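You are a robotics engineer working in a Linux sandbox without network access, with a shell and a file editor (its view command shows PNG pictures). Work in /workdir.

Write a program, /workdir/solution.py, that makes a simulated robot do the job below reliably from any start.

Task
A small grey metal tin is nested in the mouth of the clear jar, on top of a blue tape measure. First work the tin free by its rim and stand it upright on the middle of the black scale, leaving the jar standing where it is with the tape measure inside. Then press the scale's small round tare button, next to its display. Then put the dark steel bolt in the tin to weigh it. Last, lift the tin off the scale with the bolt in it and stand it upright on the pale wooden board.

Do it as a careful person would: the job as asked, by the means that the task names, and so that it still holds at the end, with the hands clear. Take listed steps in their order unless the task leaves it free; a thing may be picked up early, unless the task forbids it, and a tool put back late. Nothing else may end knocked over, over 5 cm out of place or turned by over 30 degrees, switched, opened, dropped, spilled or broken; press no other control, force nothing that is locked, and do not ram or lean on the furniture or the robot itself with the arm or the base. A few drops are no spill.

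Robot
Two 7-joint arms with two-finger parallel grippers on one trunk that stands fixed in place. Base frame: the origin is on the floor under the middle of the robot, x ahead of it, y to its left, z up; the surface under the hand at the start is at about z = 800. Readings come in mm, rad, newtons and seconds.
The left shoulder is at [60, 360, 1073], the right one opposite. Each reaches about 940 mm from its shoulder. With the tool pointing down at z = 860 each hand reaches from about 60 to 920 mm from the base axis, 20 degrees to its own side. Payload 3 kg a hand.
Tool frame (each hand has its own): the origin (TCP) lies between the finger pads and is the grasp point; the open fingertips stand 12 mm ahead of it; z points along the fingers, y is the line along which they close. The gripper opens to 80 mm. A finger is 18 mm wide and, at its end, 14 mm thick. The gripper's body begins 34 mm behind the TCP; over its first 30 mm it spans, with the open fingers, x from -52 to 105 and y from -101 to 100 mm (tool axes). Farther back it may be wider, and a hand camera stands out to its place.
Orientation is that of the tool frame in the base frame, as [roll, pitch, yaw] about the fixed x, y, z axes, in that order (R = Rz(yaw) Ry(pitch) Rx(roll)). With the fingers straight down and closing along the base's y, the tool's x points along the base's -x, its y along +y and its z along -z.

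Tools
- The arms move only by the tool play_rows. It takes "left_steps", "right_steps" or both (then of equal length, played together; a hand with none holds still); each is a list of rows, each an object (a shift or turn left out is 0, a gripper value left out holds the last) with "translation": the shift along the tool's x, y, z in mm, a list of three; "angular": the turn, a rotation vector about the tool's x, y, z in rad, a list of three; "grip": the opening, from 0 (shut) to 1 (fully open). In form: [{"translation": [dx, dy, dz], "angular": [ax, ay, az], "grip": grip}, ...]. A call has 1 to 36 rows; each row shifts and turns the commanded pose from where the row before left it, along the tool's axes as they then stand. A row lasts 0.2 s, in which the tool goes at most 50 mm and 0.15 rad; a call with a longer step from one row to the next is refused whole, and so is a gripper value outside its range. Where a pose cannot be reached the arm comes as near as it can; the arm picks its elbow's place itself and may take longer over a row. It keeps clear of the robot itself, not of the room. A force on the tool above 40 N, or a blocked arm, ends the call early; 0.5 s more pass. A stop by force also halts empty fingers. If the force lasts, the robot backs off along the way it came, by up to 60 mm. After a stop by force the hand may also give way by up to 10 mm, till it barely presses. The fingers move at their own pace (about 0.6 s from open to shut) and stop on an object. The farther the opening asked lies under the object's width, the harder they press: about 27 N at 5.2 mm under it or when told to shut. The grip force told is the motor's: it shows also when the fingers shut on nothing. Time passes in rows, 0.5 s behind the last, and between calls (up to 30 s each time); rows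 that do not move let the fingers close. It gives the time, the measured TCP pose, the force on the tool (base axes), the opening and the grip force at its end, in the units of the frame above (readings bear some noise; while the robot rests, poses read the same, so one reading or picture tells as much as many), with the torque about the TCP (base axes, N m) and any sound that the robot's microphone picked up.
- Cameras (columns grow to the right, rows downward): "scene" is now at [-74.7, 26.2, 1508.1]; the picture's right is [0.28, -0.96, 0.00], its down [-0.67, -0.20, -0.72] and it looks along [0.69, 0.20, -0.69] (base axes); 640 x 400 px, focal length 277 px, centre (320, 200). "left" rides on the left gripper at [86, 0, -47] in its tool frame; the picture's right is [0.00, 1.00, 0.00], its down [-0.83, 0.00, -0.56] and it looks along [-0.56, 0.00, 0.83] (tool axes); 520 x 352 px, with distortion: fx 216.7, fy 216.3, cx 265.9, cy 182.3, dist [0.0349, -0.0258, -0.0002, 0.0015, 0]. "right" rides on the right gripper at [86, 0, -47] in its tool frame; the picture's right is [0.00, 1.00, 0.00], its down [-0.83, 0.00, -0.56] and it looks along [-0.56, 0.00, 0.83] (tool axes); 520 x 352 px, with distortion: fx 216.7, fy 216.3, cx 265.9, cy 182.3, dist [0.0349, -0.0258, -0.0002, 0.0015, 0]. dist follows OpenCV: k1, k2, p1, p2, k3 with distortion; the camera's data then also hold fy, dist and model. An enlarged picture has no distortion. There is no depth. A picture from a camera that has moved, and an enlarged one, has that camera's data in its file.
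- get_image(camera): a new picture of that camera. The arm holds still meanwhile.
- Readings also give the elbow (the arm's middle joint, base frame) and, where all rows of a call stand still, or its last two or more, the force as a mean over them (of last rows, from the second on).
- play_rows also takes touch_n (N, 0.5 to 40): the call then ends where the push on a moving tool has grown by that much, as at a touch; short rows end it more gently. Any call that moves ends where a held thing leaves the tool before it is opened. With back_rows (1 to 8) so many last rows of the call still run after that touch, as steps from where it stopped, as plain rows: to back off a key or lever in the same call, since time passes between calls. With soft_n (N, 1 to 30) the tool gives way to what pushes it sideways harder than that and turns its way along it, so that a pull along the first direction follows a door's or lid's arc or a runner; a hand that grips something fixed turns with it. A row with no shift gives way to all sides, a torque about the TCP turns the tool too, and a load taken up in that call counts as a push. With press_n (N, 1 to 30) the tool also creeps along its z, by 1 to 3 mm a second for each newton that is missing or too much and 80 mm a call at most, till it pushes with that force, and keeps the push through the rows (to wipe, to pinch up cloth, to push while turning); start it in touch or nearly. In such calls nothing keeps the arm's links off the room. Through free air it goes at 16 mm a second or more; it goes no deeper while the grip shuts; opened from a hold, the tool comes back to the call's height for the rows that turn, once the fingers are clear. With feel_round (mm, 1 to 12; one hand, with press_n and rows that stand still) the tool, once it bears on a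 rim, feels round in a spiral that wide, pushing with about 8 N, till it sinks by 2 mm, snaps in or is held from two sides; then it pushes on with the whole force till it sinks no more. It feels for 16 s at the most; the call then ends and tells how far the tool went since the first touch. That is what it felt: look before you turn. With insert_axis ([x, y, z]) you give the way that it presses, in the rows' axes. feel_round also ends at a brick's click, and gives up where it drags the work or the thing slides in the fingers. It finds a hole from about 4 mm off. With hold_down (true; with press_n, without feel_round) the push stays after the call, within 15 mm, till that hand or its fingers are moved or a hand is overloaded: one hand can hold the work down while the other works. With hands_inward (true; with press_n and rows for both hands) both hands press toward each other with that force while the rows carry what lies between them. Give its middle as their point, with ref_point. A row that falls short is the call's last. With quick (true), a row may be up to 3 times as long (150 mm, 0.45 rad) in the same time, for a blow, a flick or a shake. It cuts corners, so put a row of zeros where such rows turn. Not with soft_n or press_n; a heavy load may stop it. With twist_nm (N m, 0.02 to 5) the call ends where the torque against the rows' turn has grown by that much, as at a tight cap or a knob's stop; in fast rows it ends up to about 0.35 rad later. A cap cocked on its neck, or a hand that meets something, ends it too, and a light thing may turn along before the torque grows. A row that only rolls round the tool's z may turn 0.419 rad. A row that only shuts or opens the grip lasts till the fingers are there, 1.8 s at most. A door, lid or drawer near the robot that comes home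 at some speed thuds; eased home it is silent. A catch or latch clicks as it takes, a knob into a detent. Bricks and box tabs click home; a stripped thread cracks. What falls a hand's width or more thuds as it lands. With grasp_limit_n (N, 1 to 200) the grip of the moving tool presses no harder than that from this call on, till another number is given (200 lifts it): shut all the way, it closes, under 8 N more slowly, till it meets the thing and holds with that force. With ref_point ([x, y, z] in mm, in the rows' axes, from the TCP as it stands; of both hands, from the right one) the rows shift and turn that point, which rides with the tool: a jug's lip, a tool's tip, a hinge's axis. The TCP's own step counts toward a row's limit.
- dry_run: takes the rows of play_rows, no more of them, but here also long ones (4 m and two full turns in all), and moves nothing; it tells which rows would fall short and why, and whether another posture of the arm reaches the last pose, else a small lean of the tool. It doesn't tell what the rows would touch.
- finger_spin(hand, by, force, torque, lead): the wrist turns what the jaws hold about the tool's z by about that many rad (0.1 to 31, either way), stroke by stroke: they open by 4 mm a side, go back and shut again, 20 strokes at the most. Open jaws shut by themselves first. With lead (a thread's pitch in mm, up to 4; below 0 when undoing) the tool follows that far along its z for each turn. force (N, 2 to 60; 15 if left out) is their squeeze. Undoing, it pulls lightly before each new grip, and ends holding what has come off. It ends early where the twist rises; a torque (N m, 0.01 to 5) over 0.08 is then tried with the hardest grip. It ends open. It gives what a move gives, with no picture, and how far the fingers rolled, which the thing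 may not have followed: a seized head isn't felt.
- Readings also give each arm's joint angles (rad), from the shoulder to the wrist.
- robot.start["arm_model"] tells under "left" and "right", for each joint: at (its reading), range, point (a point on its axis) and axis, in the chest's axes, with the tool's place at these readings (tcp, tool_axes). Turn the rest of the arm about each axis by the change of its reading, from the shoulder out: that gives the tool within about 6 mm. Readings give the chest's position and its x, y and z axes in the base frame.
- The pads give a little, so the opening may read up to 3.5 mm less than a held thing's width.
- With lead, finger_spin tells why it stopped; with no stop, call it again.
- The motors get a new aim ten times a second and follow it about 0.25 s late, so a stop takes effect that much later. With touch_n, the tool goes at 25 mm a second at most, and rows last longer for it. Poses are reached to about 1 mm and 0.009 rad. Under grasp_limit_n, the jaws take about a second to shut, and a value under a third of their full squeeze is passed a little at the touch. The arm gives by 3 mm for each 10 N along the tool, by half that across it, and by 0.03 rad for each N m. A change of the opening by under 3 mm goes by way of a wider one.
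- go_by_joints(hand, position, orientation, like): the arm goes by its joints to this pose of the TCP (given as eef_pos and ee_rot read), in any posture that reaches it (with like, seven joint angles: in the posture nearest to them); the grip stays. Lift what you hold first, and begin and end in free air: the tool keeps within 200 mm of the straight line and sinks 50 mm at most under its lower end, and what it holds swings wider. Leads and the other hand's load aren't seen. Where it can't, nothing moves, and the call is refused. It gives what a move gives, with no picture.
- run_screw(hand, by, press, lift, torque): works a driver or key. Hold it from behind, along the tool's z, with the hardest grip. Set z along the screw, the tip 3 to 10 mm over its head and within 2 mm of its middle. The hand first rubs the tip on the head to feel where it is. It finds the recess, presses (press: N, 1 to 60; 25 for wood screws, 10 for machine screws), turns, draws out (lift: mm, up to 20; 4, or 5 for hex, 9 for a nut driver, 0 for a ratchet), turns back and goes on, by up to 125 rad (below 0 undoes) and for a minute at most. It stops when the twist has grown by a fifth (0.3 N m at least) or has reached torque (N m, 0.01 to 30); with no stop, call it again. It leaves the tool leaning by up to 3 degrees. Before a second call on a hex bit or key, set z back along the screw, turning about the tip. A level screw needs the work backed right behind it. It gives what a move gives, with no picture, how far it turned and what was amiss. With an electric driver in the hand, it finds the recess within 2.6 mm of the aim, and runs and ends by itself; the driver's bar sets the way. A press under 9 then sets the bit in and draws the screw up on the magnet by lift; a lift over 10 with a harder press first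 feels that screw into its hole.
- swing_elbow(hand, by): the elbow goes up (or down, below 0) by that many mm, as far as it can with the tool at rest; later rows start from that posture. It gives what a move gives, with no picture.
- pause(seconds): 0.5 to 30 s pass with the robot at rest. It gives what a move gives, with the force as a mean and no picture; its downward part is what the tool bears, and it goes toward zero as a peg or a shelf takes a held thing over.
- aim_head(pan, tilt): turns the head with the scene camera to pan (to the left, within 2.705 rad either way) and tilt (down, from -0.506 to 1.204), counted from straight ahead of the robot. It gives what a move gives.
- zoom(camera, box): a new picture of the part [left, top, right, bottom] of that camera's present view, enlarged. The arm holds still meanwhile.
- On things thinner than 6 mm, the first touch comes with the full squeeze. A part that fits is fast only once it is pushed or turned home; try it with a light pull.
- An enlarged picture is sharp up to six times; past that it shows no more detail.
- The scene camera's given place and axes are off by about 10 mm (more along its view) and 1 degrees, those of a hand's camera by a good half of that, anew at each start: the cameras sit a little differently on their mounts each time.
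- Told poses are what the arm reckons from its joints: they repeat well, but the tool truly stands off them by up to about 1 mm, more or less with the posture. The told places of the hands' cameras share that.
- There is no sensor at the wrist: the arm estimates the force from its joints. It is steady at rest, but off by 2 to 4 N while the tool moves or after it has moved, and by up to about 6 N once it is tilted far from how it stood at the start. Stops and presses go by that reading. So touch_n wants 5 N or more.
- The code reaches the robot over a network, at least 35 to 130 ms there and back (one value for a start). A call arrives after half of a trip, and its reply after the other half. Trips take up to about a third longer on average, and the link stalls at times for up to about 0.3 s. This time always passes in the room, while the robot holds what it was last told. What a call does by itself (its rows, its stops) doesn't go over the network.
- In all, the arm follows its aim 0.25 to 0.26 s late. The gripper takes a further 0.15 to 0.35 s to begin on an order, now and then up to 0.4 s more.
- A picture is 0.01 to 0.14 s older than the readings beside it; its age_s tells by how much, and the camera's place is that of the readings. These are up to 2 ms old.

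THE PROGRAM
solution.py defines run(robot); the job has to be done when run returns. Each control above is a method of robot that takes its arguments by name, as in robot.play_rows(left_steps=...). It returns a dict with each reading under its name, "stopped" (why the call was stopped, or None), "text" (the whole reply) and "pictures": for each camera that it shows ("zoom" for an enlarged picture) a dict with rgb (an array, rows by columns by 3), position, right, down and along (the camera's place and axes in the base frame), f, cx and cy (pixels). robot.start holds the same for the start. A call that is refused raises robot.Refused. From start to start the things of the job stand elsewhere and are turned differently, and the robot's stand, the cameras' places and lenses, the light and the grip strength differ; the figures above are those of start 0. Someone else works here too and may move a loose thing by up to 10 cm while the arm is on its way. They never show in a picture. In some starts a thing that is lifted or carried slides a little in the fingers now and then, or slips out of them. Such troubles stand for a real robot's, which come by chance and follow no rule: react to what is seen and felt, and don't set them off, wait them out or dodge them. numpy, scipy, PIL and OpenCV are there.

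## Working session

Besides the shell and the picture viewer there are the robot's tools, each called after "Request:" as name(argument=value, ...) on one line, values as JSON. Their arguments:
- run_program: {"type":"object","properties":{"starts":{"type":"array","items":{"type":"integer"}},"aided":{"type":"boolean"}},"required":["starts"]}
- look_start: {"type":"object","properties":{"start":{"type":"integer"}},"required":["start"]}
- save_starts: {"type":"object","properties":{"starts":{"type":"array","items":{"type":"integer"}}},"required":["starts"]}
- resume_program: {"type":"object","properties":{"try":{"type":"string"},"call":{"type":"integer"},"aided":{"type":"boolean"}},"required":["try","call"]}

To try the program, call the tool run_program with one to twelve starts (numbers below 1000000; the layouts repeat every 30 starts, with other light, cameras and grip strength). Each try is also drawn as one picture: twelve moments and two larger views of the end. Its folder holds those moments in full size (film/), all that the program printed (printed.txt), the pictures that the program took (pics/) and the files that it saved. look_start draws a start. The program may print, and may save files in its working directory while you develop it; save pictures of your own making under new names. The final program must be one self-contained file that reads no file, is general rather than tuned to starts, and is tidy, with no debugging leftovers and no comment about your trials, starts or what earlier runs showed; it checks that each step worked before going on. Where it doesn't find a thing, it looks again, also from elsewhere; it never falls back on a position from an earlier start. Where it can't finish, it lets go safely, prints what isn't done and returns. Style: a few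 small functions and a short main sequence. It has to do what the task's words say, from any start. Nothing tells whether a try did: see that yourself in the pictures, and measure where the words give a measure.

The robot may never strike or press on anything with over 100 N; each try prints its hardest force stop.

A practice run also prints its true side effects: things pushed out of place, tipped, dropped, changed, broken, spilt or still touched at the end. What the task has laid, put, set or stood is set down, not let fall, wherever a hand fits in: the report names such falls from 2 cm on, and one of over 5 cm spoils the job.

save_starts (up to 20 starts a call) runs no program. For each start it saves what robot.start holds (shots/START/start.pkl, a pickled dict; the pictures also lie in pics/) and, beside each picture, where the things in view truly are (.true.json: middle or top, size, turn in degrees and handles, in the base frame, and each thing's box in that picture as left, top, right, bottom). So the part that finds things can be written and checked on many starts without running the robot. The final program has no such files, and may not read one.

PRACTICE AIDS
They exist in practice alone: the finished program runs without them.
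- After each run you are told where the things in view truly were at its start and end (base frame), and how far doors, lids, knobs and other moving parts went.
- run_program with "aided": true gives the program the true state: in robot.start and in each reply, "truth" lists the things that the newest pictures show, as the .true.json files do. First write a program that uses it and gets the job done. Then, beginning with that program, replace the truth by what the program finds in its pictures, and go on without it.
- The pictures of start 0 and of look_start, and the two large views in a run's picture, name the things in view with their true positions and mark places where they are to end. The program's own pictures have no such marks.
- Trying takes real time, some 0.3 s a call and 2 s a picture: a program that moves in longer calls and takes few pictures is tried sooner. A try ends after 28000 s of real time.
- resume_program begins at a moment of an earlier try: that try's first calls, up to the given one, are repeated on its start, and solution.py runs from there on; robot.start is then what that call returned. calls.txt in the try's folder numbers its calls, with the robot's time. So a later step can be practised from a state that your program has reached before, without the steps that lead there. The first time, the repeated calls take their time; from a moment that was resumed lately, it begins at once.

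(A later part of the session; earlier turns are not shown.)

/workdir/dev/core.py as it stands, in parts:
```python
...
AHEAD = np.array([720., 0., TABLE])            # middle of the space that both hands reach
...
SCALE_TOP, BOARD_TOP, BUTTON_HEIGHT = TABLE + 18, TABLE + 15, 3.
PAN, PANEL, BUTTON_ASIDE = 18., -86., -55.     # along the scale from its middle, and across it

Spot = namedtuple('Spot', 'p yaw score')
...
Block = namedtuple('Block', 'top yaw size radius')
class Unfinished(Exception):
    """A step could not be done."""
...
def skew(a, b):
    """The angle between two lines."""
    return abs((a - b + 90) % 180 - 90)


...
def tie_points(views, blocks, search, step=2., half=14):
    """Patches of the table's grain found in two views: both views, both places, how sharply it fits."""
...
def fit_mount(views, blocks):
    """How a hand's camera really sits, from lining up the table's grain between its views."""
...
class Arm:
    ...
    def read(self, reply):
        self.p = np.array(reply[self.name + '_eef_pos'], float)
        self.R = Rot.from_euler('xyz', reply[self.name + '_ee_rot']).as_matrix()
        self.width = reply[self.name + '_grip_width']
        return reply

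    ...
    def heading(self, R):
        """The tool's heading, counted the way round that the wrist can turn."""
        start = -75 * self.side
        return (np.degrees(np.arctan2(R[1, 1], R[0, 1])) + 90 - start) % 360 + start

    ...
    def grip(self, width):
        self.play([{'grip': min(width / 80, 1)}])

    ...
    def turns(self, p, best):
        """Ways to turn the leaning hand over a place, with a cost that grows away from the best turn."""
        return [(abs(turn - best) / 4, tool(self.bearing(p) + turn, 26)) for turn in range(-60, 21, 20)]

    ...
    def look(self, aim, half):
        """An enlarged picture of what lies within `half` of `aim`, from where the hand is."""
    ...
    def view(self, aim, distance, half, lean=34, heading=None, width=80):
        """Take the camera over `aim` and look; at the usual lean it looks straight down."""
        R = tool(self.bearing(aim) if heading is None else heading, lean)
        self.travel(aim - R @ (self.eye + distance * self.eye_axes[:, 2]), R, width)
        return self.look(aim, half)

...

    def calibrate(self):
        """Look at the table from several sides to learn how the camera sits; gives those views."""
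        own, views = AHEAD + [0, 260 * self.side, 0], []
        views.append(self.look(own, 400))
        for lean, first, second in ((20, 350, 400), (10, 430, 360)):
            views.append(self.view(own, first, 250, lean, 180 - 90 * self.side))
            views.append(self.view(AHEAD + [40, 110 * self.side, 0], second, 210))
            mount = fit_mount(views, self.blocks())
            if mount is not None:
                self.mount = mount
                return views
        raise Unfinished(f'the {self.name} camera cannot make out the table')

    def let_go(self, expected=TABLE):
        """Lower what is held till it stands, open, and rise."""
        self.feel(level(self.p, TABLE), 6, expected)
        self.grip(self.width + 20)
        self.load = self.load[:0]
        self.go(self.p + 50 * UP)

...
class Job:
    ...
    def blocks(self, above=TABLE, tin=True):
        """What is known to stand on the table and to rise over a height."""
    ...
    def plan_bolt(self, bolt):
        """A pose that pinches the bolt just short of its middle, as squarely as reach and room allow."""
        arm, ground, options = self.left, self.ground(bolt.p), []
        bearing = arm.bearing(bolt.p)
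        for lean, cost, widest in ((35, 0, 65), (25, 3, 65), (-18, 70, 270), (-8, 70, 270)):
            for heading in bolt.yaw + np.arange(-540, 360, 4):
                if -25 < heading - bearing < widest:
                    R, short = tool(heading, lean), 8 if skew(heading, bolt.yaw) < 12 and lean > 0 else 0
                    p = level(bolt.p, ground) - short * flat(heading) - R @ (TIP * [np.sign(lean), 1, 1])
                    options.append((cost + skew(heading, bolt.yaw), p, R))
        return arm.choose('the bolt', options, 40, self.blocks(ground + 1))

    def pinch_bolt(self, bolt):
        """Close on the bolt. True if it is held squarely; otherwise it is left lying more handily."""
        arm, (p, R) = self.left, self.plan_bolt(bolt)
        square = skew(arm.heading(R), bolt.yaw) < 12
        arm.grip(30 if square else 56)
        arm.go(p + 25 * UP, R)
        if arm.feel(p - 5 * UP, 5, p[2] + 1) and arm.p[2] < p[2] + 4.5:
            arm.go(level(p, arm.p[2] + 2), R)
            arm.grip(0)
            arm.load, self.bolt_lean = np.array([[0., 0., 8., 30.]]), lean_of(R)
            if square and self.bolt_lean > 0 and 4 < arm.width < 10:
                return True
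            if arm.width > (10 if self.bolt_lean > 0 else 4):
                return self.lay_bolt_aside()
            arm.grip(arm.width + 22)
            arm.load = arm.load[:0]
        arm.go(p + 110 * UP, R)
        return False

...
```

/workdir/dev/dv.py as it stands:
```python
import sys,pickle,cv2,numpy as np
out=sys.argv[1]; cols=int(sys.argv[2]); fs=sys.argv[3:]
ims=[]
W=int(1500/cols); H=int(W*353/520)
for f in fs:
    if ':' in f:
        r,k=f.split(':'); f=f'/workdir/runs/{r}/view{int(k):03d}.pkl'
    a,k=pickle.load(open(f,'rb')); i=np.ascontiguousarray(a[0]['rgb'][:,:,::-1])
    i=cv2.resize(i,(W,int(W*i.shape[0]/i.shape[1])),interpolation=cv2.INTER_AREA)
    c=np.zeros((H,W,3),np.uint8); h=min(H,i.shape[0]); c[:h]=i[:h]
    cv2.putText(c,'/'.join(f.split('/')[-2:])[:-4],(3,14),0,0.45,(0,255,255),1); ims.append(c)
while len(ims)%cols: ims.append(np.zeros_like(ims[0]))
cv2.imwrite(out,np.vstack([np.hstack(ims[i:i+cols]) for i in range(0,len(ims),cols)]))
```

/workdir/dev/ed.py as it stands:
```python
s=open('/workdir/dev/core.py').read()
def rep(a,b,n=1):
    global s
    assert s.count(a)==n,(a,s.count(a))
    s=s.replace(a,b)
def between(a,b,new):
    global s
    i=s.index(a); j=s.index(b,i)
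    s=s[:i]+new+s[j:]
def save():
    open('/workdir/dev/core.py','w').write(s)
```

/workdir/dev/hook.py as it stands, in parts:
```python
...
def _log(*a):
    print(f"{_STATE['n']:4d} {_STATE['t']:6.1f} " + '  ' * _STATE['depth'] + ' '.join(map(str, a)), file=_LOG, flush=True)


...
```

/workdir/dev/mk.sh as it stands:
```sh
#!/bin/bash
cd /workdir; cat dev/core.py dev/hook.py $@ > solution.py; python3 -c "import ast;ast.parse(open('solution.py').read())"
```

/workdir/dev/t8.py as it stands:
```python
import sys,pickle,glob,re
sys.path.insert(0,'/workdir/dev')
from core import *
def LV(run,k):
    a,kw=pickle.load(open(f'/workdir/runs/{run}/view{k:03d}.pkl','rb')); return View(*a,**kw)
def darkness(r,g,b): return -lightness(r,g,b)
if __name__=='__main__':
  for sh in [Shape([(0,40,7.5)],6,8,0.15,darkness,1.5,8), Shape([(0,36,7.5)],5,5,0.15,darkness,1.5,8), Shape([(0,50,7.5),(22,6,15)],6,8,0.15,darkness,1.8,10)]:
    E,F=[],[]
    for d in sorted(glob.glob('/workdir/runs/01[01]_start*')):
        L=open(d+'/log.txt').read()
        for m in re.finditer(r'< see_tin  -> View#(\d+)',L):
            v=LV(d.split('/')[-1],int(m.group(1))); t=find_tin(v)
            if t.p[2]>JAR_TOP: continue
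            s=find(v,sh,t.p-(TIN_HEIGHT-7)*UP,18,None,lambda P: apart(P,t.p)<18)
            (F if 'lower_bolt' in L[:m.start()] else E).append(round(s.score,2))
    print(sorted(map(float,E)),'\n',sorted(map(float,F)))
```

```bash
cd /workdir; grep -E "^ +[0-9]+ +[0-9.]+ +(>|<|= find_bolt|= fit_rim|= plan)" runs/013_start146/log.txt | grep -vE "see_|park|calib" | cut -c1-140; echo; grep -E "find_bolt|plan_bolt" runs/013_start132/log.txt | cut -c1-150
```

```text
   0    0.0 > survey 
   9   14.9     = fit_rim (View#6) Rim([ 808. -122.  935.], tilt 0.0@0, 0.80) -> Rim([ 809.2 -122.   941.9], tilt 8.7@98, 0.89) [0.0s]
  12   23.4 > take_bolt 
  19   35.0   > fetch_bolt  <itertools.chain object at 0x7f6490b8bfa0>
  19   35.0     = find_bolt  View#10 -> Spot([865.  123.8 805. ], 268.0, 0.76) [0.6s]
  20   35.0     = plan_bolt  Spot([865.  123.8 805. ], 268.0, 0.76) -> ([864.7 123.5 813.7], R(h 44, lean 35)) [0.0s]
  22   40.6     = find_bolt  View#12 -> Spot([863.2 122.  805. ], 266.0, 0.80) [0.2s]
  22   40.6     > pinch_bolt  Spot([863.2 122.  805. ], 266.0, 0.80)
  23   40.6       = plan_bolt  Spot([863.2 122.  805. ], 266.0, 0.80) -> ([862.9 121.7 813.7], R(h 46, lean 35)) [0.0s]
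  30   54.2     < pinch_bolt  -> False 
  31   54.2     = plan_bolt  Spot([862.7 121.2 805. ], 46.3, 0.00) -> ([856.9 115.1 813.7], R(h 46, lean 35)) [0.0s]
  33   56.3     = find_bolt  View#13 -> Spot([863.3 123.  805. ], 226.0, 0.78) [0.2s]
  33   56.3     > pinch_bolt  Spot([863.3 123.  805. ], 226.0, 0.78)
  34   56.3       = plan_bolt  Spot([863.3 123.  805. ], 226.0, 0.78) -> ([857.4 116.9 813.7], R(h 46, lean 35)) [0.0s]
  39   65.8     < pinch_bolt  -> True 
  39   65.8   > carry_bolt  [670.7 395.3 850. ] 15
  41   71.7 > tin_to_scale 
  41   71.7   > move_tin   'scale' [7] 18.0
  45   80.7       = fit_rim (View#15) Rim([ 811.2 -122.   940. ], tilt 0.0@0, 0.79) -> Rim([ 809.2 -123.5  941.5], tilt 7.0@-75, 1.00) [0.0s
  45   80.7     > pinch_tin  View#15
  48   83.1       = fit_rim (View#15, View#16) Rim([ 809.2 -123.5  941.5], tilt 7.0@-75, 1.00) -> Rim([ 808.9 -122.   941.9], tilt 6.7@95, 0
  53   92.1     < pinch_tin  -> True 
  53   92.1     > stand_tin  'scale' [7] 18.0
  56   97.0       > let_go right 879.9
  60  106.3     < stand_tin  -> [670.9 158.9 878.6] 
  64  111.0       = fit_rim (View#19) Rim([674.9 156.9 895. ], tilt 0.0@0, 0.78) -> Rim([674.5 156.9 889.4], tilt 3.0@85, 1.00) [0.0s]
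  64  111.0   < move_tin  -> View#19 
  64  111.0 > tare 
  71  123.5   > reads_zero  right
  73  126.9   < reads_zero  -> np.True_ 
  74  133.1 > weigh_bolt 
  74  133.1   > lower_bolt 
  74  133.1     > carry_bolt  [674.5 156.9 979.4] 10
  77  138.2     = fit_rim (View#22) Rim([674.5 160.9 890. ], tilt 0.0@0, 0.52) -> Rim([673.5 159.7 888.7], tilt 0.3@127, 0.93) [0.0s]
  84  159.2     = fit_rim (View#23) Rim([671.5 163.7 870. ], tilt 0.0@0, 0.74) -> Rim([673.5 162.1 888.9], tilt 4.2@-10, 1.00) [0.0s]
  85  164.8 > tin_to_board 
  85  164.8   > move_tin   'board' [7] 0
  89  173.3       = fit_rim (View#25) Rim([673.5 158.1 890. ], tilt 0.0@0, 0.76) -> Rim([673.5 159.5 889.8], tilt 2.6@-4, 1.00) [0.0s]
  89  173.3     > pinch_tin  View#25
  92  175.7       = fit_rim (View#25, View#26) Rim([673.5 159.5 889.8], tilt 2.6@-4, 1.00) -> Rim([673.  159.6 890.2], tilt 1.2@-131, 0.89) 
  97  184.7     < pinch_tin  -> True 
  97  184.7     > stand_tin  'board' [7] 0
 100  188.4       > let_go right 873.2
 104  196.1     < stand_tin  -> [ 599.2 -113.2  886.9] 
 108  200.8       = fit_rim (View#29) Rim([ 617.2 -111.2  885. ], tilt 0.0@0, 0.78) -> Rim([ 615.6 -110.7  888.5], tilt 4.2@-21, 0.97) [0.0s
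 108  200.8     > pinch_tin  View#29
 111  203.3       = fit_rim (View#29, View#30) Rim([ 615.6 -110.7  888.5], tilt 4.2@-21, 0.97) -> Rim([ 615.3 -110.6  887.7], tilt 0.7@-6, 0
 116  212.2     < pinch_tin  -> True 
 116  212.2     > stand_tin  'board' [7] 0
 119  213.5       > let_go right 873.5
 123  222.4     < stand_tin  -> [ 601.3 -113.1  876.4] 
 127  226.9       = fit_rim (View#33) Rim([ 603.3 -115.1  880. ], tilt 0.0@0, 0.77) -> Rim([ 604.8 -115.2  888.1], tilt 5.6@4, 0.96) [0.0s]
 127  226.9   < move_tin  -> View#33 
 127  226.9 > withdraw 

  23   44.8     = find_bolt  View#12 -> Spot([751. 113. 805.], 182.0, 0.78) [0.6s]
  24   44.8     = plan_bolt  Spot([751. 113. 805.], 182.0, 0.78) -> ([744.9 112.8 813.6], R(h 2, lean 25)) [0.0s]
  26   49.2     = find_bolt  View#14 -> Spot([748.6 113.6 805. ], 180.0, 0.75) [0.2s]
  27   49.2       = plan_bolt  Spot([748.6 113.6 805. ], 180.0, 0.75) -> ([742.5 113.6 813.6], R(h 0, lean 25)) [0.0s]
```

```bash
cd /workdir; grep -E "fit_mount" runs/013_start132/log.txt | cut -c1-150; grep -E "find_bolt|plan_bolt|pinch_bolt| w (6|1[0-9])\." runs/013_start124/log.txt | cut -c1-140 | head -24; python3 dev/dv.py viz/m.png 4 013_start132:{8,9,10,11}; grep -h "find_bolt" runs/01[0-3]_*/log.txt | sed -E 's/.*, ([0-9.]+)\) \[.*/\1/' | sort | head -30 | tr '\n' ' '
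```

```text
   7   12.7     = fit_mount (View#3, View#4, View#5)  -> None [0.1s]
  11   22.3     = fit_mount [5]  -> [-2.84, 2.79, 1.01, -0.06, 0.15, 0.74] [0.5s]
  21   42.3     = fit_mount (View#10, View#11, View#12)  -> [-0.91, -5.88, -5.77, 0.07, -0.08, 0.26] [0.3s]
  19   33.9     = find_bolt  View#10 -> Spot([808.  192.2 805. ], 66.0, 0.78) [0.6s]
  20   33.9     = plan_bolt  Spot([808.  192.2 805. ], 66.0, 0.78) -> ([809.2 193.7 813.6], R(h 50, lean 25)) [0.0s]
  22   39.4     = find_bolt  View#12 -> Spot([806.2 191.6 805. ], 66.0, 0.84) [0.2s]
  22   39.4     > pinch_bolt  Spot([806.2 191.6 805. ], 66.0, 0.84)
  23   39.4       = plan_bolt  Spot([806.2 191.6 805. ], 66.0, 0.84) -> ([807.4 193.1 813.6], R(h 50, lean 25)) [0.0s]
  28   49.8       . l 1  [807.7 193.8 816.8] R(h 50, lean 25) w 6.2 F [-0. -2. -2.] 
  30   53.3     < pinch_bolt  -> False 
  31   53.3     = plan_bolt  Spot([807.1 193.2 805. ], 50.2, 0.00) -> ([808.6 194.4 813.6], R(h 38, lean 25)) [0.0s]
  33   55.3     = find_bolt  View#13 -> Spot([805.9 192.6 805. ], 50.0, 0.82) [0.2s]
  33   55.3     > pinch_bolt  Spot([805.9 192.6 805. ], 50.0, 0.82)
  34   55.3       = plan_bolt  Spot([805.9 192.6 805. ], 50.0, 0.82) -> ([807.4 193.8 813.6], R(h 38, lean 25)) [0.0s]
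  39   65.1       . l 1  [808.  194.  816.7] R(h 38, lean 25) w 6.2 F [-2. -3. -1.] 
  41   68.2     < pinch_bolt  -> False 
  42   68.2     = plan_bolt  Spot([807.2 194.3 805. ], 37.8, 0.00) -> ([802.4 190.6 813.6], R(h 38, lean 25)) [0.0s]
  44   69.9     = find_bolt  View#14 -> Spot([806.6 192.5 805. ], 36.0, 0.82) [0.3s]
  44   69.9     > pinch_bolt  Spot([806.6 192.5 805. ], 36.0, 0.82)
  45   69.9       = plan_bolt  Spot([806.6 192.5 805. ], 36.0, 0.82) -> ([801.7 188.9 813.6], R(h 36, lean 25)) [0.1s]
  50   79.5       . l 1  [802.2 189.5 816.2] R(h 36, lean 25) w 6.4 F [-2. -2. -2.] 
  50   79.5     < pinch_bolt  -> True 
  52   84.5     . l 17  [656.5 394.  850.4] R(h 73, lean 15) w 6.4 F [-2. -2.  0.] 
  87  149.6       . l 17  [674.9 156.2 979.9] R(h 52, lean 10) w 6.4 F [ 1. -2.  1.] 
  89  151.4     . l 4  [668.2 153.  943.3] R(h 51, lean 20) w 6.4 F [-2. -2.  1.] 
  90  159.1     . l 36 {'touch_n': 6} [667.7 151.8 886.6] R(h 51, lean 20) w 6.4 F [ 0. -0. -3.] 
  91  161.9     . l 11 {'touch_n': 6} [667.  151.9 869.4] R(h 51, lean 20) w 6.4 F [-0. -1. -1.] 
0.70 0.71 0.72 0.72 0.73 0.73 0.73 0.74 0.75 0.75 0.75 0.75 0.75 0.75 0.76 0.76 0.76 0.76 0.76 0.76 0.76 0.76 0.76 0.77 0.77 0.77 0.77 0.77 0.77 0.77 
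```

View /workdir/viz/m.png

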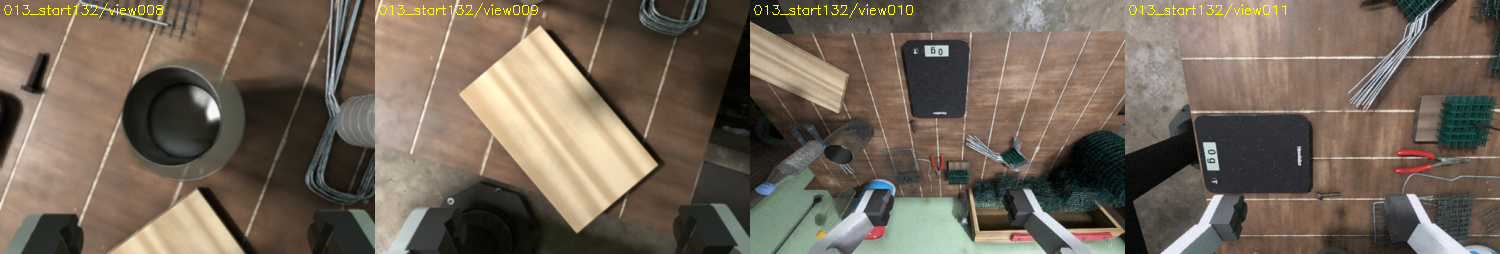

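```bash
cd /workdir/dev; cat > t14.py <<'EOF'
from t8 import *
import core
def spot(m): return Spot(np.array(m[0].split(),float),float(m[1]),1)
for d in sorted(glob.glob('/workdir/runs/01[23]_start*')):
    L=open(d+'/log.txt').read(); r=d.split('/')[-1]
    sc=spot(re.findall(r'find_scale View#\d+ -> Spot\(\[([^]]*)\], ([-\d.]+)',L)[0]); bo=spot(re.findall(r'find_board View#\d+ -> Spot\(\[([^]]*)\], ([-\d.]+)',L)[0])
    B=[Block(sc.p,sc.yaw,(220,170),0),Block(bo.p,bo.yaw,(240,140),0)]
    out=[]
    for m in re.findall(r'fit_mount \(View#(\d+), View#(\d+), View#(\d+)\)',L):
        V=[LV(r,int(k)) for k in m]
        t=list(tie_points(V,B,14)); mt=fit_mount(V,B); t2=list(tie_points(V,B,4))
        out.append(f'{len(t):3d}/{len(t2):3d} '+str([sum(x[0]==p for x in t2) for p in ((0,1),(0,2),(1,2))]))
    print(r,out)
EOF
python3 t14.py; cd ..; python3 dev/dv.py viz/m.png 3 013_start132:{3,4,5}
```

```text
012_start120 [' 65/ 62 [34, 17, 11]', ' 67/ 78 [39, 22, 17]']
012_start122 [' 31/ 37 [5, 27, 5]', '108/128 [63, 37, 28]']
012_start123 [' 37/ 55 [33, 16, 6]', ' 71/116 [58, 34, 24]']
012_start124 [' 63/ 91 [47, 31, 13]', '104/106 [47, 36, 23]']
012_start125 [' 55/ 74 [24, 34, 16]', ' 95/135 [58, 52, 25]']
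012_start126 [' 37/ 38 [10, 23, 5]', '100/112 [48, 37, 27]']
012_start127 [' 56/ 62 [24, 26, 12]', ' 64/ 60 [19, 31, 10]']
012_start129 [' 37/ 55 [16, 30, 9]', '109/128 [55, 43, 30]']
012_start144 [' 80/ 63 [31, 23, 9]', '106/113 [52, 32, 29]']
012_start145 [' 64/ 78 [37, 27, 14]', '131/147 [70, 44, 33]']
012_start147 [' 70/ 84 [28, 39, 17]', ' 96/128 [59, 47, 22]']
012_start149 [' 32/ 34 [17, 11, 6]', ' 79/ 79 [36, 27, 16]']
013_start1003 [' 60/ 75 [24, 36, 15]', ' 99/112 [45, 46, 21]']
013_start122 [' 33/ 37 [5, 27, 5]', '109/130 [65, 37, 28]']
013_start124 [' 64/ 92 [47, 32, 13]', '107/105 [46, 36, 23]']
013_start128 [' 49/ 56 [15, 33, 8]', '112/143 [52, 51, 40]']
013_start130 [' 63/ 77 [24, 35, 18]', '105/126 [45, 51, 30]']
013_start131 [' 52/ 67 [30, 24, 13]', ' 94/124 [62, 39, 23]']
013_start132 [' 28/ 14 [8, 1, 5]', ' 96/125 [57, 36, 32]']
013_start135 [' 31/ 52 [22, 19, 11]', ' 97/111 [62, 29, 20]']
013_start146 [' 84/ 94 [46, 29, 19]', ' 97/117 [53, 42, 22]']
013_start148 [' 82/ 79 [33, 35, 11]', '116/145 [74, 39, 32]']
013_start175 [' 48/ 52 [26, 17, 9]', '109/133 [67, 38, 28]']
013_start2007 [' 68/ 77 [28, 33, 16]', ' 95/116 [51, 44, 21]']
```

View /workdir/viz/m.png

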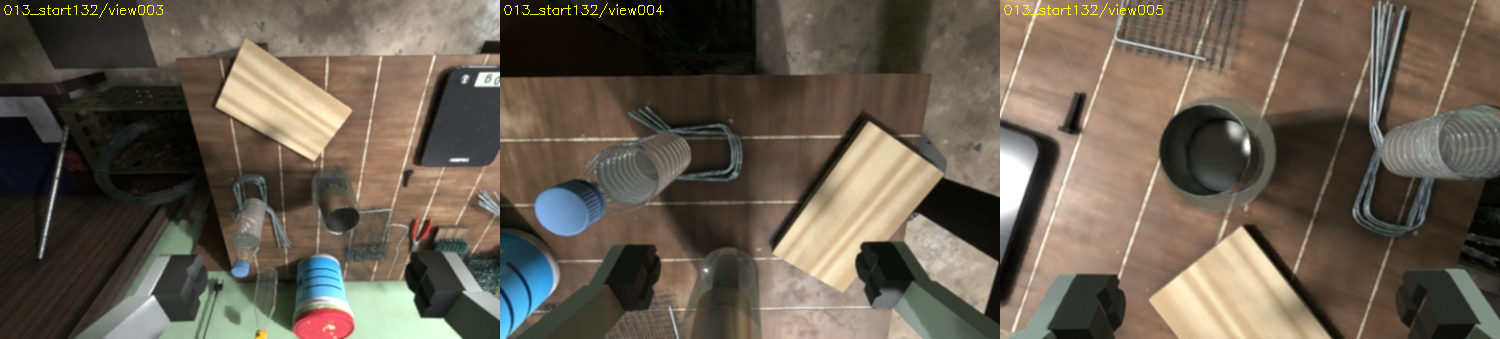

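```bash
cd /workdir/dev; python3 - <<'EOF'
from ed import *
between("    def calibrate(self):","    def let_go(",'''    def calibrate(self):
        """Look at the table from several sides to learn how the camera sits; gives those views."""
        own, middle = AHEAD + [0, 260 * self.side, 0], AHEAD + [40, 110 * self.side, 0]
        views = [self.look(own, 400)]
        for higher in (0, 50):
            views.append(self.view(own, 350 + higher, 250, 20, 180 - 90 * self.side))
            views.append(self.view(middle, 420 + higher, 210, 10, 180 - 90 * self.side))
            views.append(self.view(middle, 400 + higher, 210))
            mount = fit_mount(views, self.blocks())
            if mount is not None:
                self.mount = mount
                return views
        raise Unfinished(f'the {self.name} camera cannot make out the table')

''')
rep("8 if skew(heading, bolt.yaw) < 12 and lean > 0 else 0","7 if skew(heading, bolt.yaw) < SQUARE and lean > 0 else 0")
rep("square = skew(arm.heading(R), bolt.yaw) < 12","square = skew(arm.heading(R), bolt.yaw) < SQUARE")
rep("arm.grip(30 if square else 56)","arm.grip(34 if square else 56)")
rep("PAN, PANEL, BUTTON_ASIDE","SQUARE = 18.                                   # the most that a good grip is askew to the bolt\nPAN, PANEL, BUTTON_ASIDE")
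rep("for turn in range(-60, 21, 20)]","for turn in range(-120, 21, 10)]")
save()
EOF
cat > inject.py <<'EOF'


# ============================ dev only: make drops happen, to practise the recoveries
_travel = Arm.travel
_DROPS = {}


def _drop_travel(self, p, R, width=None, low=False):
    if not _DROPS:
        rng = np.random.default_rng(int(abs(np.sum(self.robot.start['pictures']['scene']['rgb'][::37, ::41].astype(int)))))
        _DROPS.update({k: rng.uniform(*v) for k, v in _WHICH.items()}, none=0)
    import inspect
    names = [f.function for f in inspect.stack()]
    key = next((n for n in ('take_bolt', 'tin_to_scale', 'weigh_bolt', 'tin_to_board') if n in names), None)
    if not (low and len(self.load) and key in _DROPS):
        return _travel(self, p, R, width, low)
    share, play = _DROPS.pop(key), self.play

    def dropping(rows, **options):
        k = min(int(share * len(rows)), len(rows) - 1)
        rows = [dict(r) for r in rows[:k + 3]] + [{} for _ in range(k + 3 - len(rows))]
        rows[k]['grip'] = 0.3
        _log('INJECT', key, round(share, 2), k)
        play([r or {'translation': [0, 0, 0]} for r in rows])
        play([{'grip': 0.}])
        return False
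    self.play = dropping
    try:
        return _travel(self, p, R, width, low)
    finally:
        del self.play


Arm.travel = _drop_travel
EOF
echo "_WHICH = {'take_bolt': (0.05, 0.8), 'tin_to_scale': (0.05, 0.8), 'weigh_bolt': (0.2, 0.95), 'tin_to_board': (0.1, 0.8)}" > which.py; ./mk.sh dev/inject.py dev/which.py
```

```text
(no output)
```

Request:
run_program(starts=[201,202,203,204,205,206])

```text
start 201: the program ran to its end; ended at 299 s after 171 calls; force stops 0; side effects: none; picture: runs/014_start201/film.png
truly, at the start (base frame, mm): small tin middle [809.0, -76.0, 906.0], turned -90.0 degrees; kitchen scale pan top [668.0, 210.0, 818.0], turned -90.0 degrees; kitchen scale tare button middle [564.0, 155.0, 819.0], slid to -0.0 (shut 0.0, open 2.0); bolt middle [809.0, 246.0, 806.0], turned 35.0 degrees; cage base board middle [616.0, -110.0, 807.0], turned -58.0 degrees; bottle cap middle [889.0, -281.0, 995.0], turned -70.0 degrees; brush jar middle [810.0, -80.0, 860.0], turned -90.0 degrees
truly, at the end (base frame, mm): small tin middle [617.0, -110.0, 850.0], turned 10.0 degrees; kitchen scale pan top [668.0, 210.0, 818.0], turned -90.0 degrees; kitchen scale tare button middle [564.0, 155.0, 819.0], slid to -0.0 (shut 0.0, open 2.0); bolt middle [624.0, -106.0, 825.0], turned 98.0 degrees; cage base board middle [616.0, -110.0, 807.0], turned -58.0 degrees; kitchen scale middle [650.0, 210.0, 809.0], turned -90.0 degrees; bottle cap middle [889.0, -281.0, 995.0], turned -70.0 degrees
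truly, parts that move: kitchen scale tare button slides from 0 (shut) to 2 (open) mm: -0 at the start, -0 to 1.5 on the way, -0 at the end; long-nose pliers handle turns from 0 (shut) to 30 (open) degrees: 0 at the start, 0 to 0 on the way, 0 at the end; row of wire tips turns from 0 (shut) to 120 (open) degrees: -0 at the start, -0 to -0 on the way, -0 at the end; row of wire ends turns from 0 (shut) to 100 (open) degrees: -0 at the start, -0 to -0 on the way, -0 at the end; row of wire tips turns from 0 (shut) to 120 (open) degrees: -0 at the start, -0 to -0 on the way, -0 at the end
Done.
time 298.8 calls 171 views 44

start 202: the program ran to its end; ended at 312 s after 183 calls; force stops 0; side effects: none; picture: runs/014_start202/film.png
truly, at the start (base frame, mm): small tin middle [759.0, -126.0, 906.0], turned -90.0 degrees; kitchen scale pan top [618.0, 160.0, 818.0], turned -90.0 degrees; kitchen scale tare button middle [514.0, 105.0, 819.0], slid to -0.0 (shut 0.0, open 2.0); bolt middle [796.0, 143.0, 806.0], turned 166.0 degrees; cage base board middle [579.0, -274.0, 807.0], turned 1.0 degrees; bottle cap middle [839.0, -331.0, 995.0], turned -70.0 degrees; kitchen scale middle [600.0, 160.0, 809.0], turned -90.0 degrees; water bottle middle [839.0, -331.0, 899.0], turned -70.0 degrees
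truly, at the end (base frame, mm): small tin middle [620.0, 158.0, 853.0], turned 55.0 degrees; kitchen scale pan top [618.0, 160.0, 818.0], turned -90.0 degrees; kitchen scale tare button middle [514.0, 105.0, 819.0], slid to -0.0 (shut 0.0, open 2.0); bolt middle [592.0, 274.0, 806.0], turned 82.0 degrees; cage base board middle [579.0, -274.0, 807.0], turned 1.0 degrees; bottle cap middle [839.0, -331.0, 995.0], turned -70.0 degrees; kitchen scale middle [600.0, 160.0, 809.0], turned -90.0 degrees; water bottle middle [839.0, -331.0, 899.0], turned -70.0 degrees
truly, parts that move: kitchen scale tare button slides from 0 (shut) to 2 (open) mm: -0 at the start, -0 to 1.4 on the way, -0 at the end; row of wire tips turns from 0 (shut) to 120 (open) degrees: -0 at the start, -0 to -0 on the way, -0 at the end; row of wire ends turns from 0 (shut) to 100 (open) degrees: -0 at the start, -0 to -0 on the way, -0 at the end; row of wire ends turns from 0 (shut) to 100 (open) degrees: -0 at the start, -0 to -0 on the way, -0 at the end; row of wire tips turns from 0 (shut) to 120 (open) degrees: -0 at the start, -0 to -0 on the way, -0 at the end; row of wire tips turns from 0 (shut) to 120 (open) degrees: -0 at the start, -0 to -0 on the way, -0 at the end; row of wire ends turns from 0 (shut) to 100 (open) degrees: 0 at the start, 0 to 0 on the way, 0 at the end; row of wire tips turns from 0 (shut) to 120 (open) degrees: -0 at the start, -0 to -0 on the way, -0 at the end
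Not done: weighing the bolt in the tin, standing the tin on the board (the bolt is nowhere to be seen).
time 311.8 calls 183 views 55

start 203: the program ran to its end; ended at 239 s after 148 calls; force stops 5, the hardest at 56 N; side effects: oil tin tipped; oil tin was dropped, not set down; picture: runs/014_start203/film.png
truly, at the start (base frame, mm): small tin middle [810.0, -176.0, 906.0], turned -90.0 degrees; kitchen scale pan top [668.0, 110.0, 818.0], turned -90.0 degrees; kitchen scale tare button middle [564.0, 55.0, 819.0], slid to -0.0 (shut 0.0, open 2.0); bolt middle [849.0, 9.0, 806.0], turned 153.0 degrees; cage base board middle [604.0, -178.0, 807.0], turned 100.0 degrees
truly, at the end (base frame, mm): small tin middle [813.0, 189.0, 837.0], turned -110.0 degrees; kitchen scale pan top [668.0, 110.0, 818.0], turned -90.0 degrees; kitchen scale tare button middle [564.0, 55.0, 819.0], slid to -0.0 (shut 0.0, open 2.0); bolt middle [669.0, 348.0, 806.0], turned 157.0 degrees; cage base board middle [604.0, -178.0, 807.0], turned 100.0 degrees; bottle cap middle [891.0, -383.0, 995.0], turned -72.0 degrees
truly, parts that move: kitchen scale tare button slides from 0 (shut) to 2 (open) mm: -0 at the start, -0 to -0 on the way, -0 at the end; row of wire tips turns from 0 (shut) to 120 (open) degrees: -0 at the start, -0 to -0 on the way, -0 at the end; long-nose pliers handle turns from 0 (shut) to 30 (open) degrees: 0 at the start, 0 to 0 on the way, 0 at the end; row of wire tips turns from 0 (shut) to 120 (open) degrees: -0 at the start, -0 to -0 on the way, -0 at the end; row of wire tips turns from 0 (shut) to 120 (open) degrees: -0 at the start, -0 to -0 on the way, -0 at the end
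Not done: standing the tin on the scale, taring the scale, weighing the bolt in the tin, standing the tin on the board (the tin does not stand on the scale).
time 239.0 calls 148 views 51

start 204: the program ran to its end; ended at 342 s after 194 calls; force stops 0; side effects: none; picture: runs/014_start204/film.png
truly, at the start (base frame, mm): small tin middle [759.0, -76.0, 906.0], turned -90.0 degrees; kitchen scale pan top [618.0, 210.0, 818.0], turned -90.0 degrees; kitchen scale tare button middle [514.0, 155.0, 819.0], slid to -0.0 (shut 0.0, open 2.0); bolt middle [863.0, 178.0, 806.0], turned 5.0 degrees; cage base board middle [548.0, -39.0, 807.0], turned -87.0 degrees; bottle cap middle [839.0, -281.0, 995.0], turned -70.0 degrees; brush jar middle [760.0, -80.0, 860.0], turned -90.0 degrees; tape measure middle [760.0, -80.0, 837.0], turned -90.0 degrees; kitchen scale middle [600.0, 210.0, 809.0], turned -90.0 degrees; water bottle middle [839.0, -281.0, 899.0], turned -70.0 degrees
truly, at the end (base frame, mm): small tin middle [548.0, -40.0, 850.0], turned 22.0 degrees; kitchen scale pan top [618.0, 210.0, 818.0], turned -90.0 degrees; kitchen scale tare button middle [514.0, 155.0, 819.0], slid to -0.0 (shut 0.0, open 2.0); bolt middle [543.0, -45.0, 825.0], turned 136.0 degrees; cage base board middle [548.0, -39.0, 807.0], turned -87.0 degrees; kitchen scale middle [600.0, 210.0, 809.0], turned -90.0 degrees; bottle cap middle [839.0, -281.0, 995.0], turned -70.0 degrees
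truly, parts that move: kitchen scale tare button slides from 0 (shut) to 2 (open) mm: -0 at the start, -0 to 1.6 on the way, -0 at the end; long-nose pliers handle turns from 0 (shut) to 30 (open) degrees: 0 at the start, 0 to 0 on the way, -0 at the end; row of wire ends turns from 0 (shut) to 100 (open) degrees: -0 at the start, -0 to -0 on the way, -0 at the end; row of wire ends turns from 0 (shut) to 100 (open) degrees: -0 at the start, -0 to -0 on the way, -0 at the end; row of wire tips turns from 0 (shut) to 120 (open) degrees: -0 at the start, -0 to -0 on the way, -0 at the end; row of wire tips turns from 0 (shut) to 120 (open) degrees: -0 at the start, -0 to -0 on the way, -0 at the end; row of wire ends turns from 0 (shut) to 100 (open) degrees: -0 at the start, -0 to -0 on the way, -0 at the end; row of wire tips turns from 0 (shut) to 120 (open) degrees: -0 at the start, -0 to -0 on the way, -0 at the end
Done.
time 342.1 calls 194 views 49

start 205: the program ran to its end; ended at 269 s after 160 calls; force stops 0; side effects: none; picture: runs/014_start205/film.png
truly, at the start (base frame, mm): small tin middle [759.0, -126.0, 906.0], turned -90.0 degrees; kitchen scale pan top [618.0, 160.0, 818.0], turned -90.0 degrees; kitchen scale tare button middle [514.0, 105.0, 819.0], slid to -0.0 (shut 0.0, open 2.0); bolt middle [751.0, -19.0, 806.0], turned -136.0 degrees; cage base board middle [535.0, -116.0, 807.0], turned -84.0 degrees; bottle cap middle [839.0, -331.0, 995.0], turned -70.0 degrees; kitchen scale middle [600.0, 160.0, 809.0], turned -90.0 degrees
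truly, at the end (base frame, mm): small tin middle [537.0, -117.0, 850.0], turned -78.0 degrees; kitchen scale pan top [618.0, 160.0, 818.0], turned -90.0 degrees; kitchen scale tare button middle [514.0, 105.0, 819.0], slid to -0.0 (shut 0.0, open 2.0); bolt middle [533.0, -118.0, 825.0], turned -56.0 degrees; cage base board middle [535.0, -116.0, 807.0], turned -84.0 degrees; brush jar middle [760.0, -130.0, 860.0], turned -90.0 degrees; tape measure middle [760.0, -130.0, 837.0], turned -90.0 degrees; kitchen scale middle [600.0, 160.0, 809.0], turned -90.0 degrees; bottle cap middle [839.0, -331.0, 995.0], turned -70.0 degrees; water bottle middle [839.0, -331.0, 899.0], turned -70.0 degrees; wire frame middle [863.0, -331.0, 808.0], turned -92.0 degrees; wire frame middle [867.0, -330.0, 812.0], turned -92.0 degrees; wire frame middle [863.0, -327.0, 801.0], turned -91.0 degrees; wire frame middle [873.0, -322.0, 814.0], turned -84.0 degrees; wire frame middle [871.0, -328.0, 810.0], turned -84.0 degrees; wire frame middle [868.0, -332.0, 805.0], turned -91.0 degrees
truly, parts that move: kitchen scale tare button slides from 0 (shut) to 2 (open) mm: -0 at the start, -0 to 1.6 on the way, -0 at the end; row of wire tips turns from 0 (shut) to 120 (open) degrees: -0 at the start, -0 to -0 on the way, -0 at the end; row of wire ends turns from 0 (shut) to 100 (open) degrees: -0 at the start, -0 to -0 on the way, -0 at the end; row of wire ends turns from 0 (shut) to 100 (open) degrees: -0 at the start, -0 to -0 on the way, -0 at the end; row of wire tips turns from 0 (shut) to 120 (open) degrees: -0 at the start, -0 to -0 on the way, -0 at the end; row of wire ends turns from 0 (shut) to 100 (open) degrees: 0 at the start, 0 to 0 on the way, 0 at the end; row of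 wire tips turns from 0 (shut) to 120 (open) degrees: -0 at the start, -0 to -0 on the way, -0 at the end; row of wire tips turns from 0 (shut) to 120 (open) degrees: -0 at the start, -0 to -0 on the way, -0 at the end
Done.
time 269.0 calls 160 views 43

start 206: the program ran to its end; ended at 376 s after 220 calls; force stops 0; side effects: none; picture: runs/014_start206/film.png
truly, at the start (base frame, mm): small tin middle [809.0, -126.0, 906.0], turned -90.0 degrees; kitchen scale pan top [668.0, 160.0, 818.0], turned -90.0 degrees; kitchen scale tare button middle [564.0, 105.0, 819.0], slid to -0.0 (shut 0.0, open 2.0); bolt middle [864.0, 122.0, 806.0], turned 177.0 degrees; cage base board middle [600.0, -112.0, 807.0], turned -94.0 degrees; bottle cap middle [889.0, -331.0, 995.0], turned -70.0 degrees; brush jar middle [810.0, -130.0, 860.0], turned -90.0 degrees; tape measure middle [810.0, -130.0, 837.0], turned -90.0 degrees; water bottle middle [889.0, -331.0, 899.0], turned -70.0 degrees; kitchen scale middle [650.0, 160.0, 809.0], turned -90.0 degrees; wire frame middle [917.0, -330.0, 812.0], turned -92.0 degrees; wire frame middle [913.0, -331.0, 808.0], turned -92.0 degrees; wire frame middle [923.0, -322.0, 814.0], turned -84.0 degrees; wire frame middle [921.0, -328.0, 810.0], turned -84.0 degrees
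truly, at the end (base frame, mm): small tin middle [603.0, -113.0, 850.0], turned -94.0 degrees; kitchen scale pan top [668.0, 160.0, 818.0], turned -90.0 degrees; kitchen scale tare button middle [564.0, 105.0, 819.0], slid to -0.0 (shut 0.0, open 2.0); bolt middle [601.0, -116.0, 825.0], turned 130.0 degrees; cage base board middle [600.0, -112.0, 807.0], turned -94.0 degrees; bottle cap middle [889.0, -331.0, 995.0], turned -70.0 degrees; kitchen scale middle [650.0, 160.0, 809.0], turned -90.0 degrees
truly, parts that move: kitchen scale tare button slides from 0 (shut) to 2 (open) mm: -0 at the start, -0 to 1.6 on the way, -0 at the end; row of wire ends turns from 0 (shut) to 100 (open) degrees: -0 at the start, -0 to -0 on the way, -0 at the end; row of wire tips turns from 0 (shut) to 120 (open) degrees: -0 at the start, -0 to -0 on the way, -0 at the end; long-nose pliers handle turns from 0 (shut) to 30 (open) degrees: 0 at the start, 0 to 0 on the way, 0 at the end; row of wire ends turns from 0 (shut) to 100 (open) degrees: -0 at the start, -0 to -0 on the way, -0 at the end; row of wire ends turns from 0 (shut) to 100 (open) degrees: 0 at the start, 0 to 0 on the way, 0 at the end; row of wire tips turns from 0 (shut) to 120 (open) degrees: -0 at the start, -0 to -0 on the way, -0 at the end; row of wire tips turns from 0 (shut) to 120 (open) degrees: -0 at the start, -0 to -0 on the way, -0 at the end
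Done.
time 376.5 calls 220 views 58
```

```bash
cd /workdir; for s in 201 204 205 206; do echo "== $s"; grep -A1 INJECT runs/014_start$s/log.txt | grep -v "^--" | cut -c1-100 | paste - - | sed -E 's/ +/ /g' | cut -c1-140; done; echo; sed -n '/> tin_to_scale/,$p' runs/014_start203/log.txt | grep -E "INJECT|fit_rim|STOP|pinch_tin|stand_tin|choose|SOUND" | grep -v touch | sed -E 's/Rim\([^)]*\) ->/->/; s/ +/ /g' | cut -c1-170 | head -50
```

```text
== 201
 44 70.3 INJECT take_bolt 0.21 4	 45 72.3 . l 7 [767.6 300.6 882.9] R(h -3, lean 23) w 23.6 F [-0. -2. -1.] 
 72 115.1 INJECT tin_to_scale 0.44 9	 73 118.2 . r 12 [758.8 35.7 954. ] R(h 32, lean 26) w 23.8 F [-0. -1. 0.] 
 108 182.1 INJECT weigh_bolt 0.38 6	 109 184.6 . l 9 [656.3 374.7 978.6] R(h 72, lean 13) w 24.4 F [-1. 2. -2.] 
 145 256.1 INJECT tin_to_board 0.59 9	 146 259.2 . r 12 [645. -71.3 902.3] R(h 29, lean 26) w 23.8 F [ 0. 1. -0.] 
== 204
 45 71.1 INJECT take_bolt 0.08 1	 46 72.9 . l 4 [822.6 203.9 849.7] R(h 52, lean 33) w 24.4 F [-2. -2. 0.] 
 73 118.2 INJECT tin_to_scale 0.26 5	 74 120.4 . r 8 [ 725.5 -0.6 1010.3] R(h 30, lean 25) w 23.6 F [-1. -2. 1.] 
 109 181.5 INJECT weigh_bolt 0.7 11	 110 184.8 . l 14 [612.9 257.4 979.1] R(h 60, lean 11) w 24.1 F [1. 0. 1.] 
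 167 299.6 INJECT tin_to_board 0.38 5	 168 301.9 . r 8 [597.2 38.4 903.3] R(h 39, lean 26) w 23.7 F [-1. -0. 0.] 
== 205
 33 54.0 INJECT take_bolt 0.25 7	 34 56.5 . l 10 [726.2 29.1 886.6] R(h -19, lean 33) w 24.3 F [-0. 2. 0.] 
 61 99.9 INJECT tin_to_scale 0.77 17	 62 104.5 . r 20 [649.8 112.1 911.6] R(h 41, lean 26) w 24.3 F [-1. 0. -0.] 
 97 159.5 INJECT weigh_bolt 0.48 8	 98 162.3 . l 11 [597.9 285.8 977.5] R(h 63, lean 13) w 24.3 F [0. 3. 1.] 
 134 232.8 INJECT tin_to_board 0.61 9	 135 235.9 . r 12 [ 564.2 -106.9 902.8] R(h 30, lean 26) w 24.0 F [-0. 3. 1.] 
== 206
 44 69.9 INJECT take_bolt 0.43 9	 45 72.9 . l 12 [750.5 273.6 882.5] R(h 61, lean 24) w 23.5 F [1. 0. 1.] 
 109 178.5 INJECT tin_to_scale 0.65 14	 110 183.4 . r 17 [729.2 50.9 910.2] R(h 34, lean 26) w 24.2 F [ 0. -1. -0.] 
 145 244.5 INJECT weigh_bolt 0.57 9	 146 247.5 . l 12 [674.3 253.4 978.5] R(h 61, lean 12) w 24.0 F [1. 2. 1.] 
 194 335.4 INJECT tin_to_board 0.68 9	 195 338.7 . r 12 [ 621.2 -120.9 900.3] R(h 26, lean 26) w 23.8 F [-1. 0. -0.] 

 63 106.5 = fit_rim (View#19) -> Rim([ 809.2 -169.5 941.2], tilt 4.9@-40, 1.00) [0.0s]
 63 106.5 > pinch_tin View#19
 64 106.5 = choose right 'the tin' [30] 40 -> ([ 818.2 -204.9 933.2], R(h 14, lean 26)) [0.0s]
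 66 108.9 = fit_rim (View#19, View#20) -> Rim([ 808.5 -168.3 941.4], tilt 6.7@101, 0.92) [0.0s]
 67 108.9 = choose right 'the tin' [30] 40 -> ([ 817.7 -204.3 937.7], R(h 14, lean 26)) [0.0s]
 71 117.6 < pinch_tin -> True 
 71 117.6 > stand_tin 'scale' [7] 18.0
 72 117.6 = choose right 'scale' [15] 24 -> ([691.2 83.6 881.2], R(h 38, lean 26)) [0.0s]
 72 117.6 INJECT tin_to_scale 0.2 4
 75 120.8 < stand_tin -> [768.3 -90.4 956. ] 
 79 127.7 = fit_rim (View#23) -> Rim([ 740.4 -127.7 896.9], tilt 17.6@-105, 0.39) [0.0s]
 81 130.0 = fit_rim (View#24) -> Rim([ 902.3 -27.8 1179.2], tilt 0.0@4, 0.00) [0.0s]
 83 132.9 = fit_rim (View#25) -> Rim([600.5 183.9 990.4], tilt 30.0@79, 0.28) [0.0s]
 85 136.0 = fit_rim (View#26) -> Rim([ 703.8 -211.1 951.6], tilt 23.0@-122, 0.33) [0.0s]
 87 138.9 = fit_rim (View#27) -> Rim([ 705.8 -301.5 943.3], tilt 13.8@99, 0.32) [0.0s]
 89 143.3 = fit_rim (View#28) -> Rim([834.4 136.8 959.8], tilt 18.2@87, 0.28) [0.0s]
 91 146.0 = fit_rim (View#29) -> Rim([ 821.6 -170.3 892.6], tilt 21.3@-65, 0.33) [0.0s]
 93 148.9 = fit_rim (View#30) -> Rim([ 894.6 -375.8 904. ], tilt 31.7@-81, 0.66) [0.0s]
 93 148.9 > pinch_tin View#30
 94 148.9 = choose right 'the tin' [30] 40 -> ([ 893.9 -412.3 891. ], R(h -1, lean 26)) [0.0s]
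 95 151.8 . r 8 [ 897.5 -411. 1017.7] R(h -1, lean 28) w 44.2 F [-2. 4. 7.] STOP row 8 (right hand): the force on the tool passed its limit at 42 N (the readings are from
 96 151.8 = fit_rim (View#30, View#31) -> Rim([ 894.5 -376.9 906. ], tilt 27.9@-78, 0.30) [0.1s]
 96 151.8 < pinch_tin -> False 
 100 160.1 = fit_rim (View#33) -> Rim([ 877.7 -389.1 873.7], tilt 7.4@-3, 0.78) [0.0s]
 100 160.1 > pinch_tin View#33
 101 160.1 = choose right 'the tin' [30] 40 -> ([ 876.4 -425.6 860.7], R(h -2, lean 26)) [0.0s]
 102 162.1 . r 6 [ 879. -422.2 1015.1] R(h -1, lean 28) w 80.0 F [-2. 2. 4.] STOP row 6 (right hand): the force on the tool passed its limit at 42 N (the readings are fro
 103 162.1 = fit_rim (View#33, View#34) -> Rim([ 878. -389.6 878.3], tilt 12.4@-38, 0.30) [0.1s]
 103 162.1 < pinch_tin -> False 
 107 170.8 = fit_rim (View#36) -> Rim([ 899.6 -374.7 918.5], tilt 14.0@-55, 0.79) [0.0s]
 107 170.8 > pinch_tin View#36
 108 170.8 = choose right 'the tin' [30] 40 -> ([ 899. -411.2 905.5], R(h -1, lean 26)) [0.0s]
 110 173.1 = fit_rim (View#36, View#37) -> Rim([ 895.8 -378.2 928.5], tilt 24.5@-71, 0.21) [0.0s]
 110 173.1 < pinch_tin -> False 
 114 182.0 = fit_rim (View#39) -> Rim([ 878.8 -392.8 869.9], tilt 6.5@-118, 0.58) [0.0s]
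 116 184.2 = fit_rim (View#40) -> Rim([ 937.7 -373.7 1184.8], tilt 0.0@169, 0.00) [0.0s]
 118 188.9 = fit_rim (View#41) -> Rim([586.8 202.4 934.2], tilt 21.8@42, 0.26) [0.0s]
 120 192.0 = fit_rim (View#42) -> Rim([ 707.2 -216.8 926.4], tilt 9.1@-65, 0.33) [0.0s]
 122 194.7 = fit_rim (View#43) -> Rim([ 703.2 -307.1 960.1], tilt 19.1@85, 0.34) [0.0s]
 124 199.0 = fit_rim (View#44) -> Rim([840.1 138. 949.2], tilt 26.8@23, 0.23) [0.0s]
 126 201.8 = fit_rim (View#45) -> Rim([ 820.1 -168.6 896. ], tilt 9.3@168, 0.43) [0.0s]
 128 204.6 = fit_rim (View#46) -> Rim([ 896.5 -378.2 904.6], tilt 31.3@-86, 0.63) [0.0s]
 128 204.6 > pinch_tin View#46
 129 204.6 = choose right 'the tin' [30] 40 -> ([ 895.7 -414.7 891.6], R(h -1, lean 26)) [0.0s]
 130 207.4 . r 8 [ 897.9 -412.8 1017.1] R(h -2, lean 28) w 50.6 F [-4. 4. 7.] STOP row 8 (right hand): the force on the tool passed its limit at 56 N (the readings are fr
 131 207.4 = fit_rim (View#46, View#47) -> Rim([ 897.1 -380.3 906.9], tilt 15.0@-86, 0.40) [0.1s]
 132 207.4 = choose right 'the tin' [30] 40 -> ([ 895.9 -412.2 884.9], R(h -2, lean 29)) [0.0s]
 133 208.9 . r 7 [ 900.6 -415.1 1010.4] R(h -2, lean 30) w 80.0 F [-2. 2. 4.] STOP row 4 (right hand): the force on the tool passed its limit at 50 N (the readings are fr
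 135 211.9 < pinch_tin -> False 
 139 220.2 = fit_rim (View#49) -> Rim([ 878.9 -391. 877. ], tilt 12.5@-46, 0.72) [0.0s]
```

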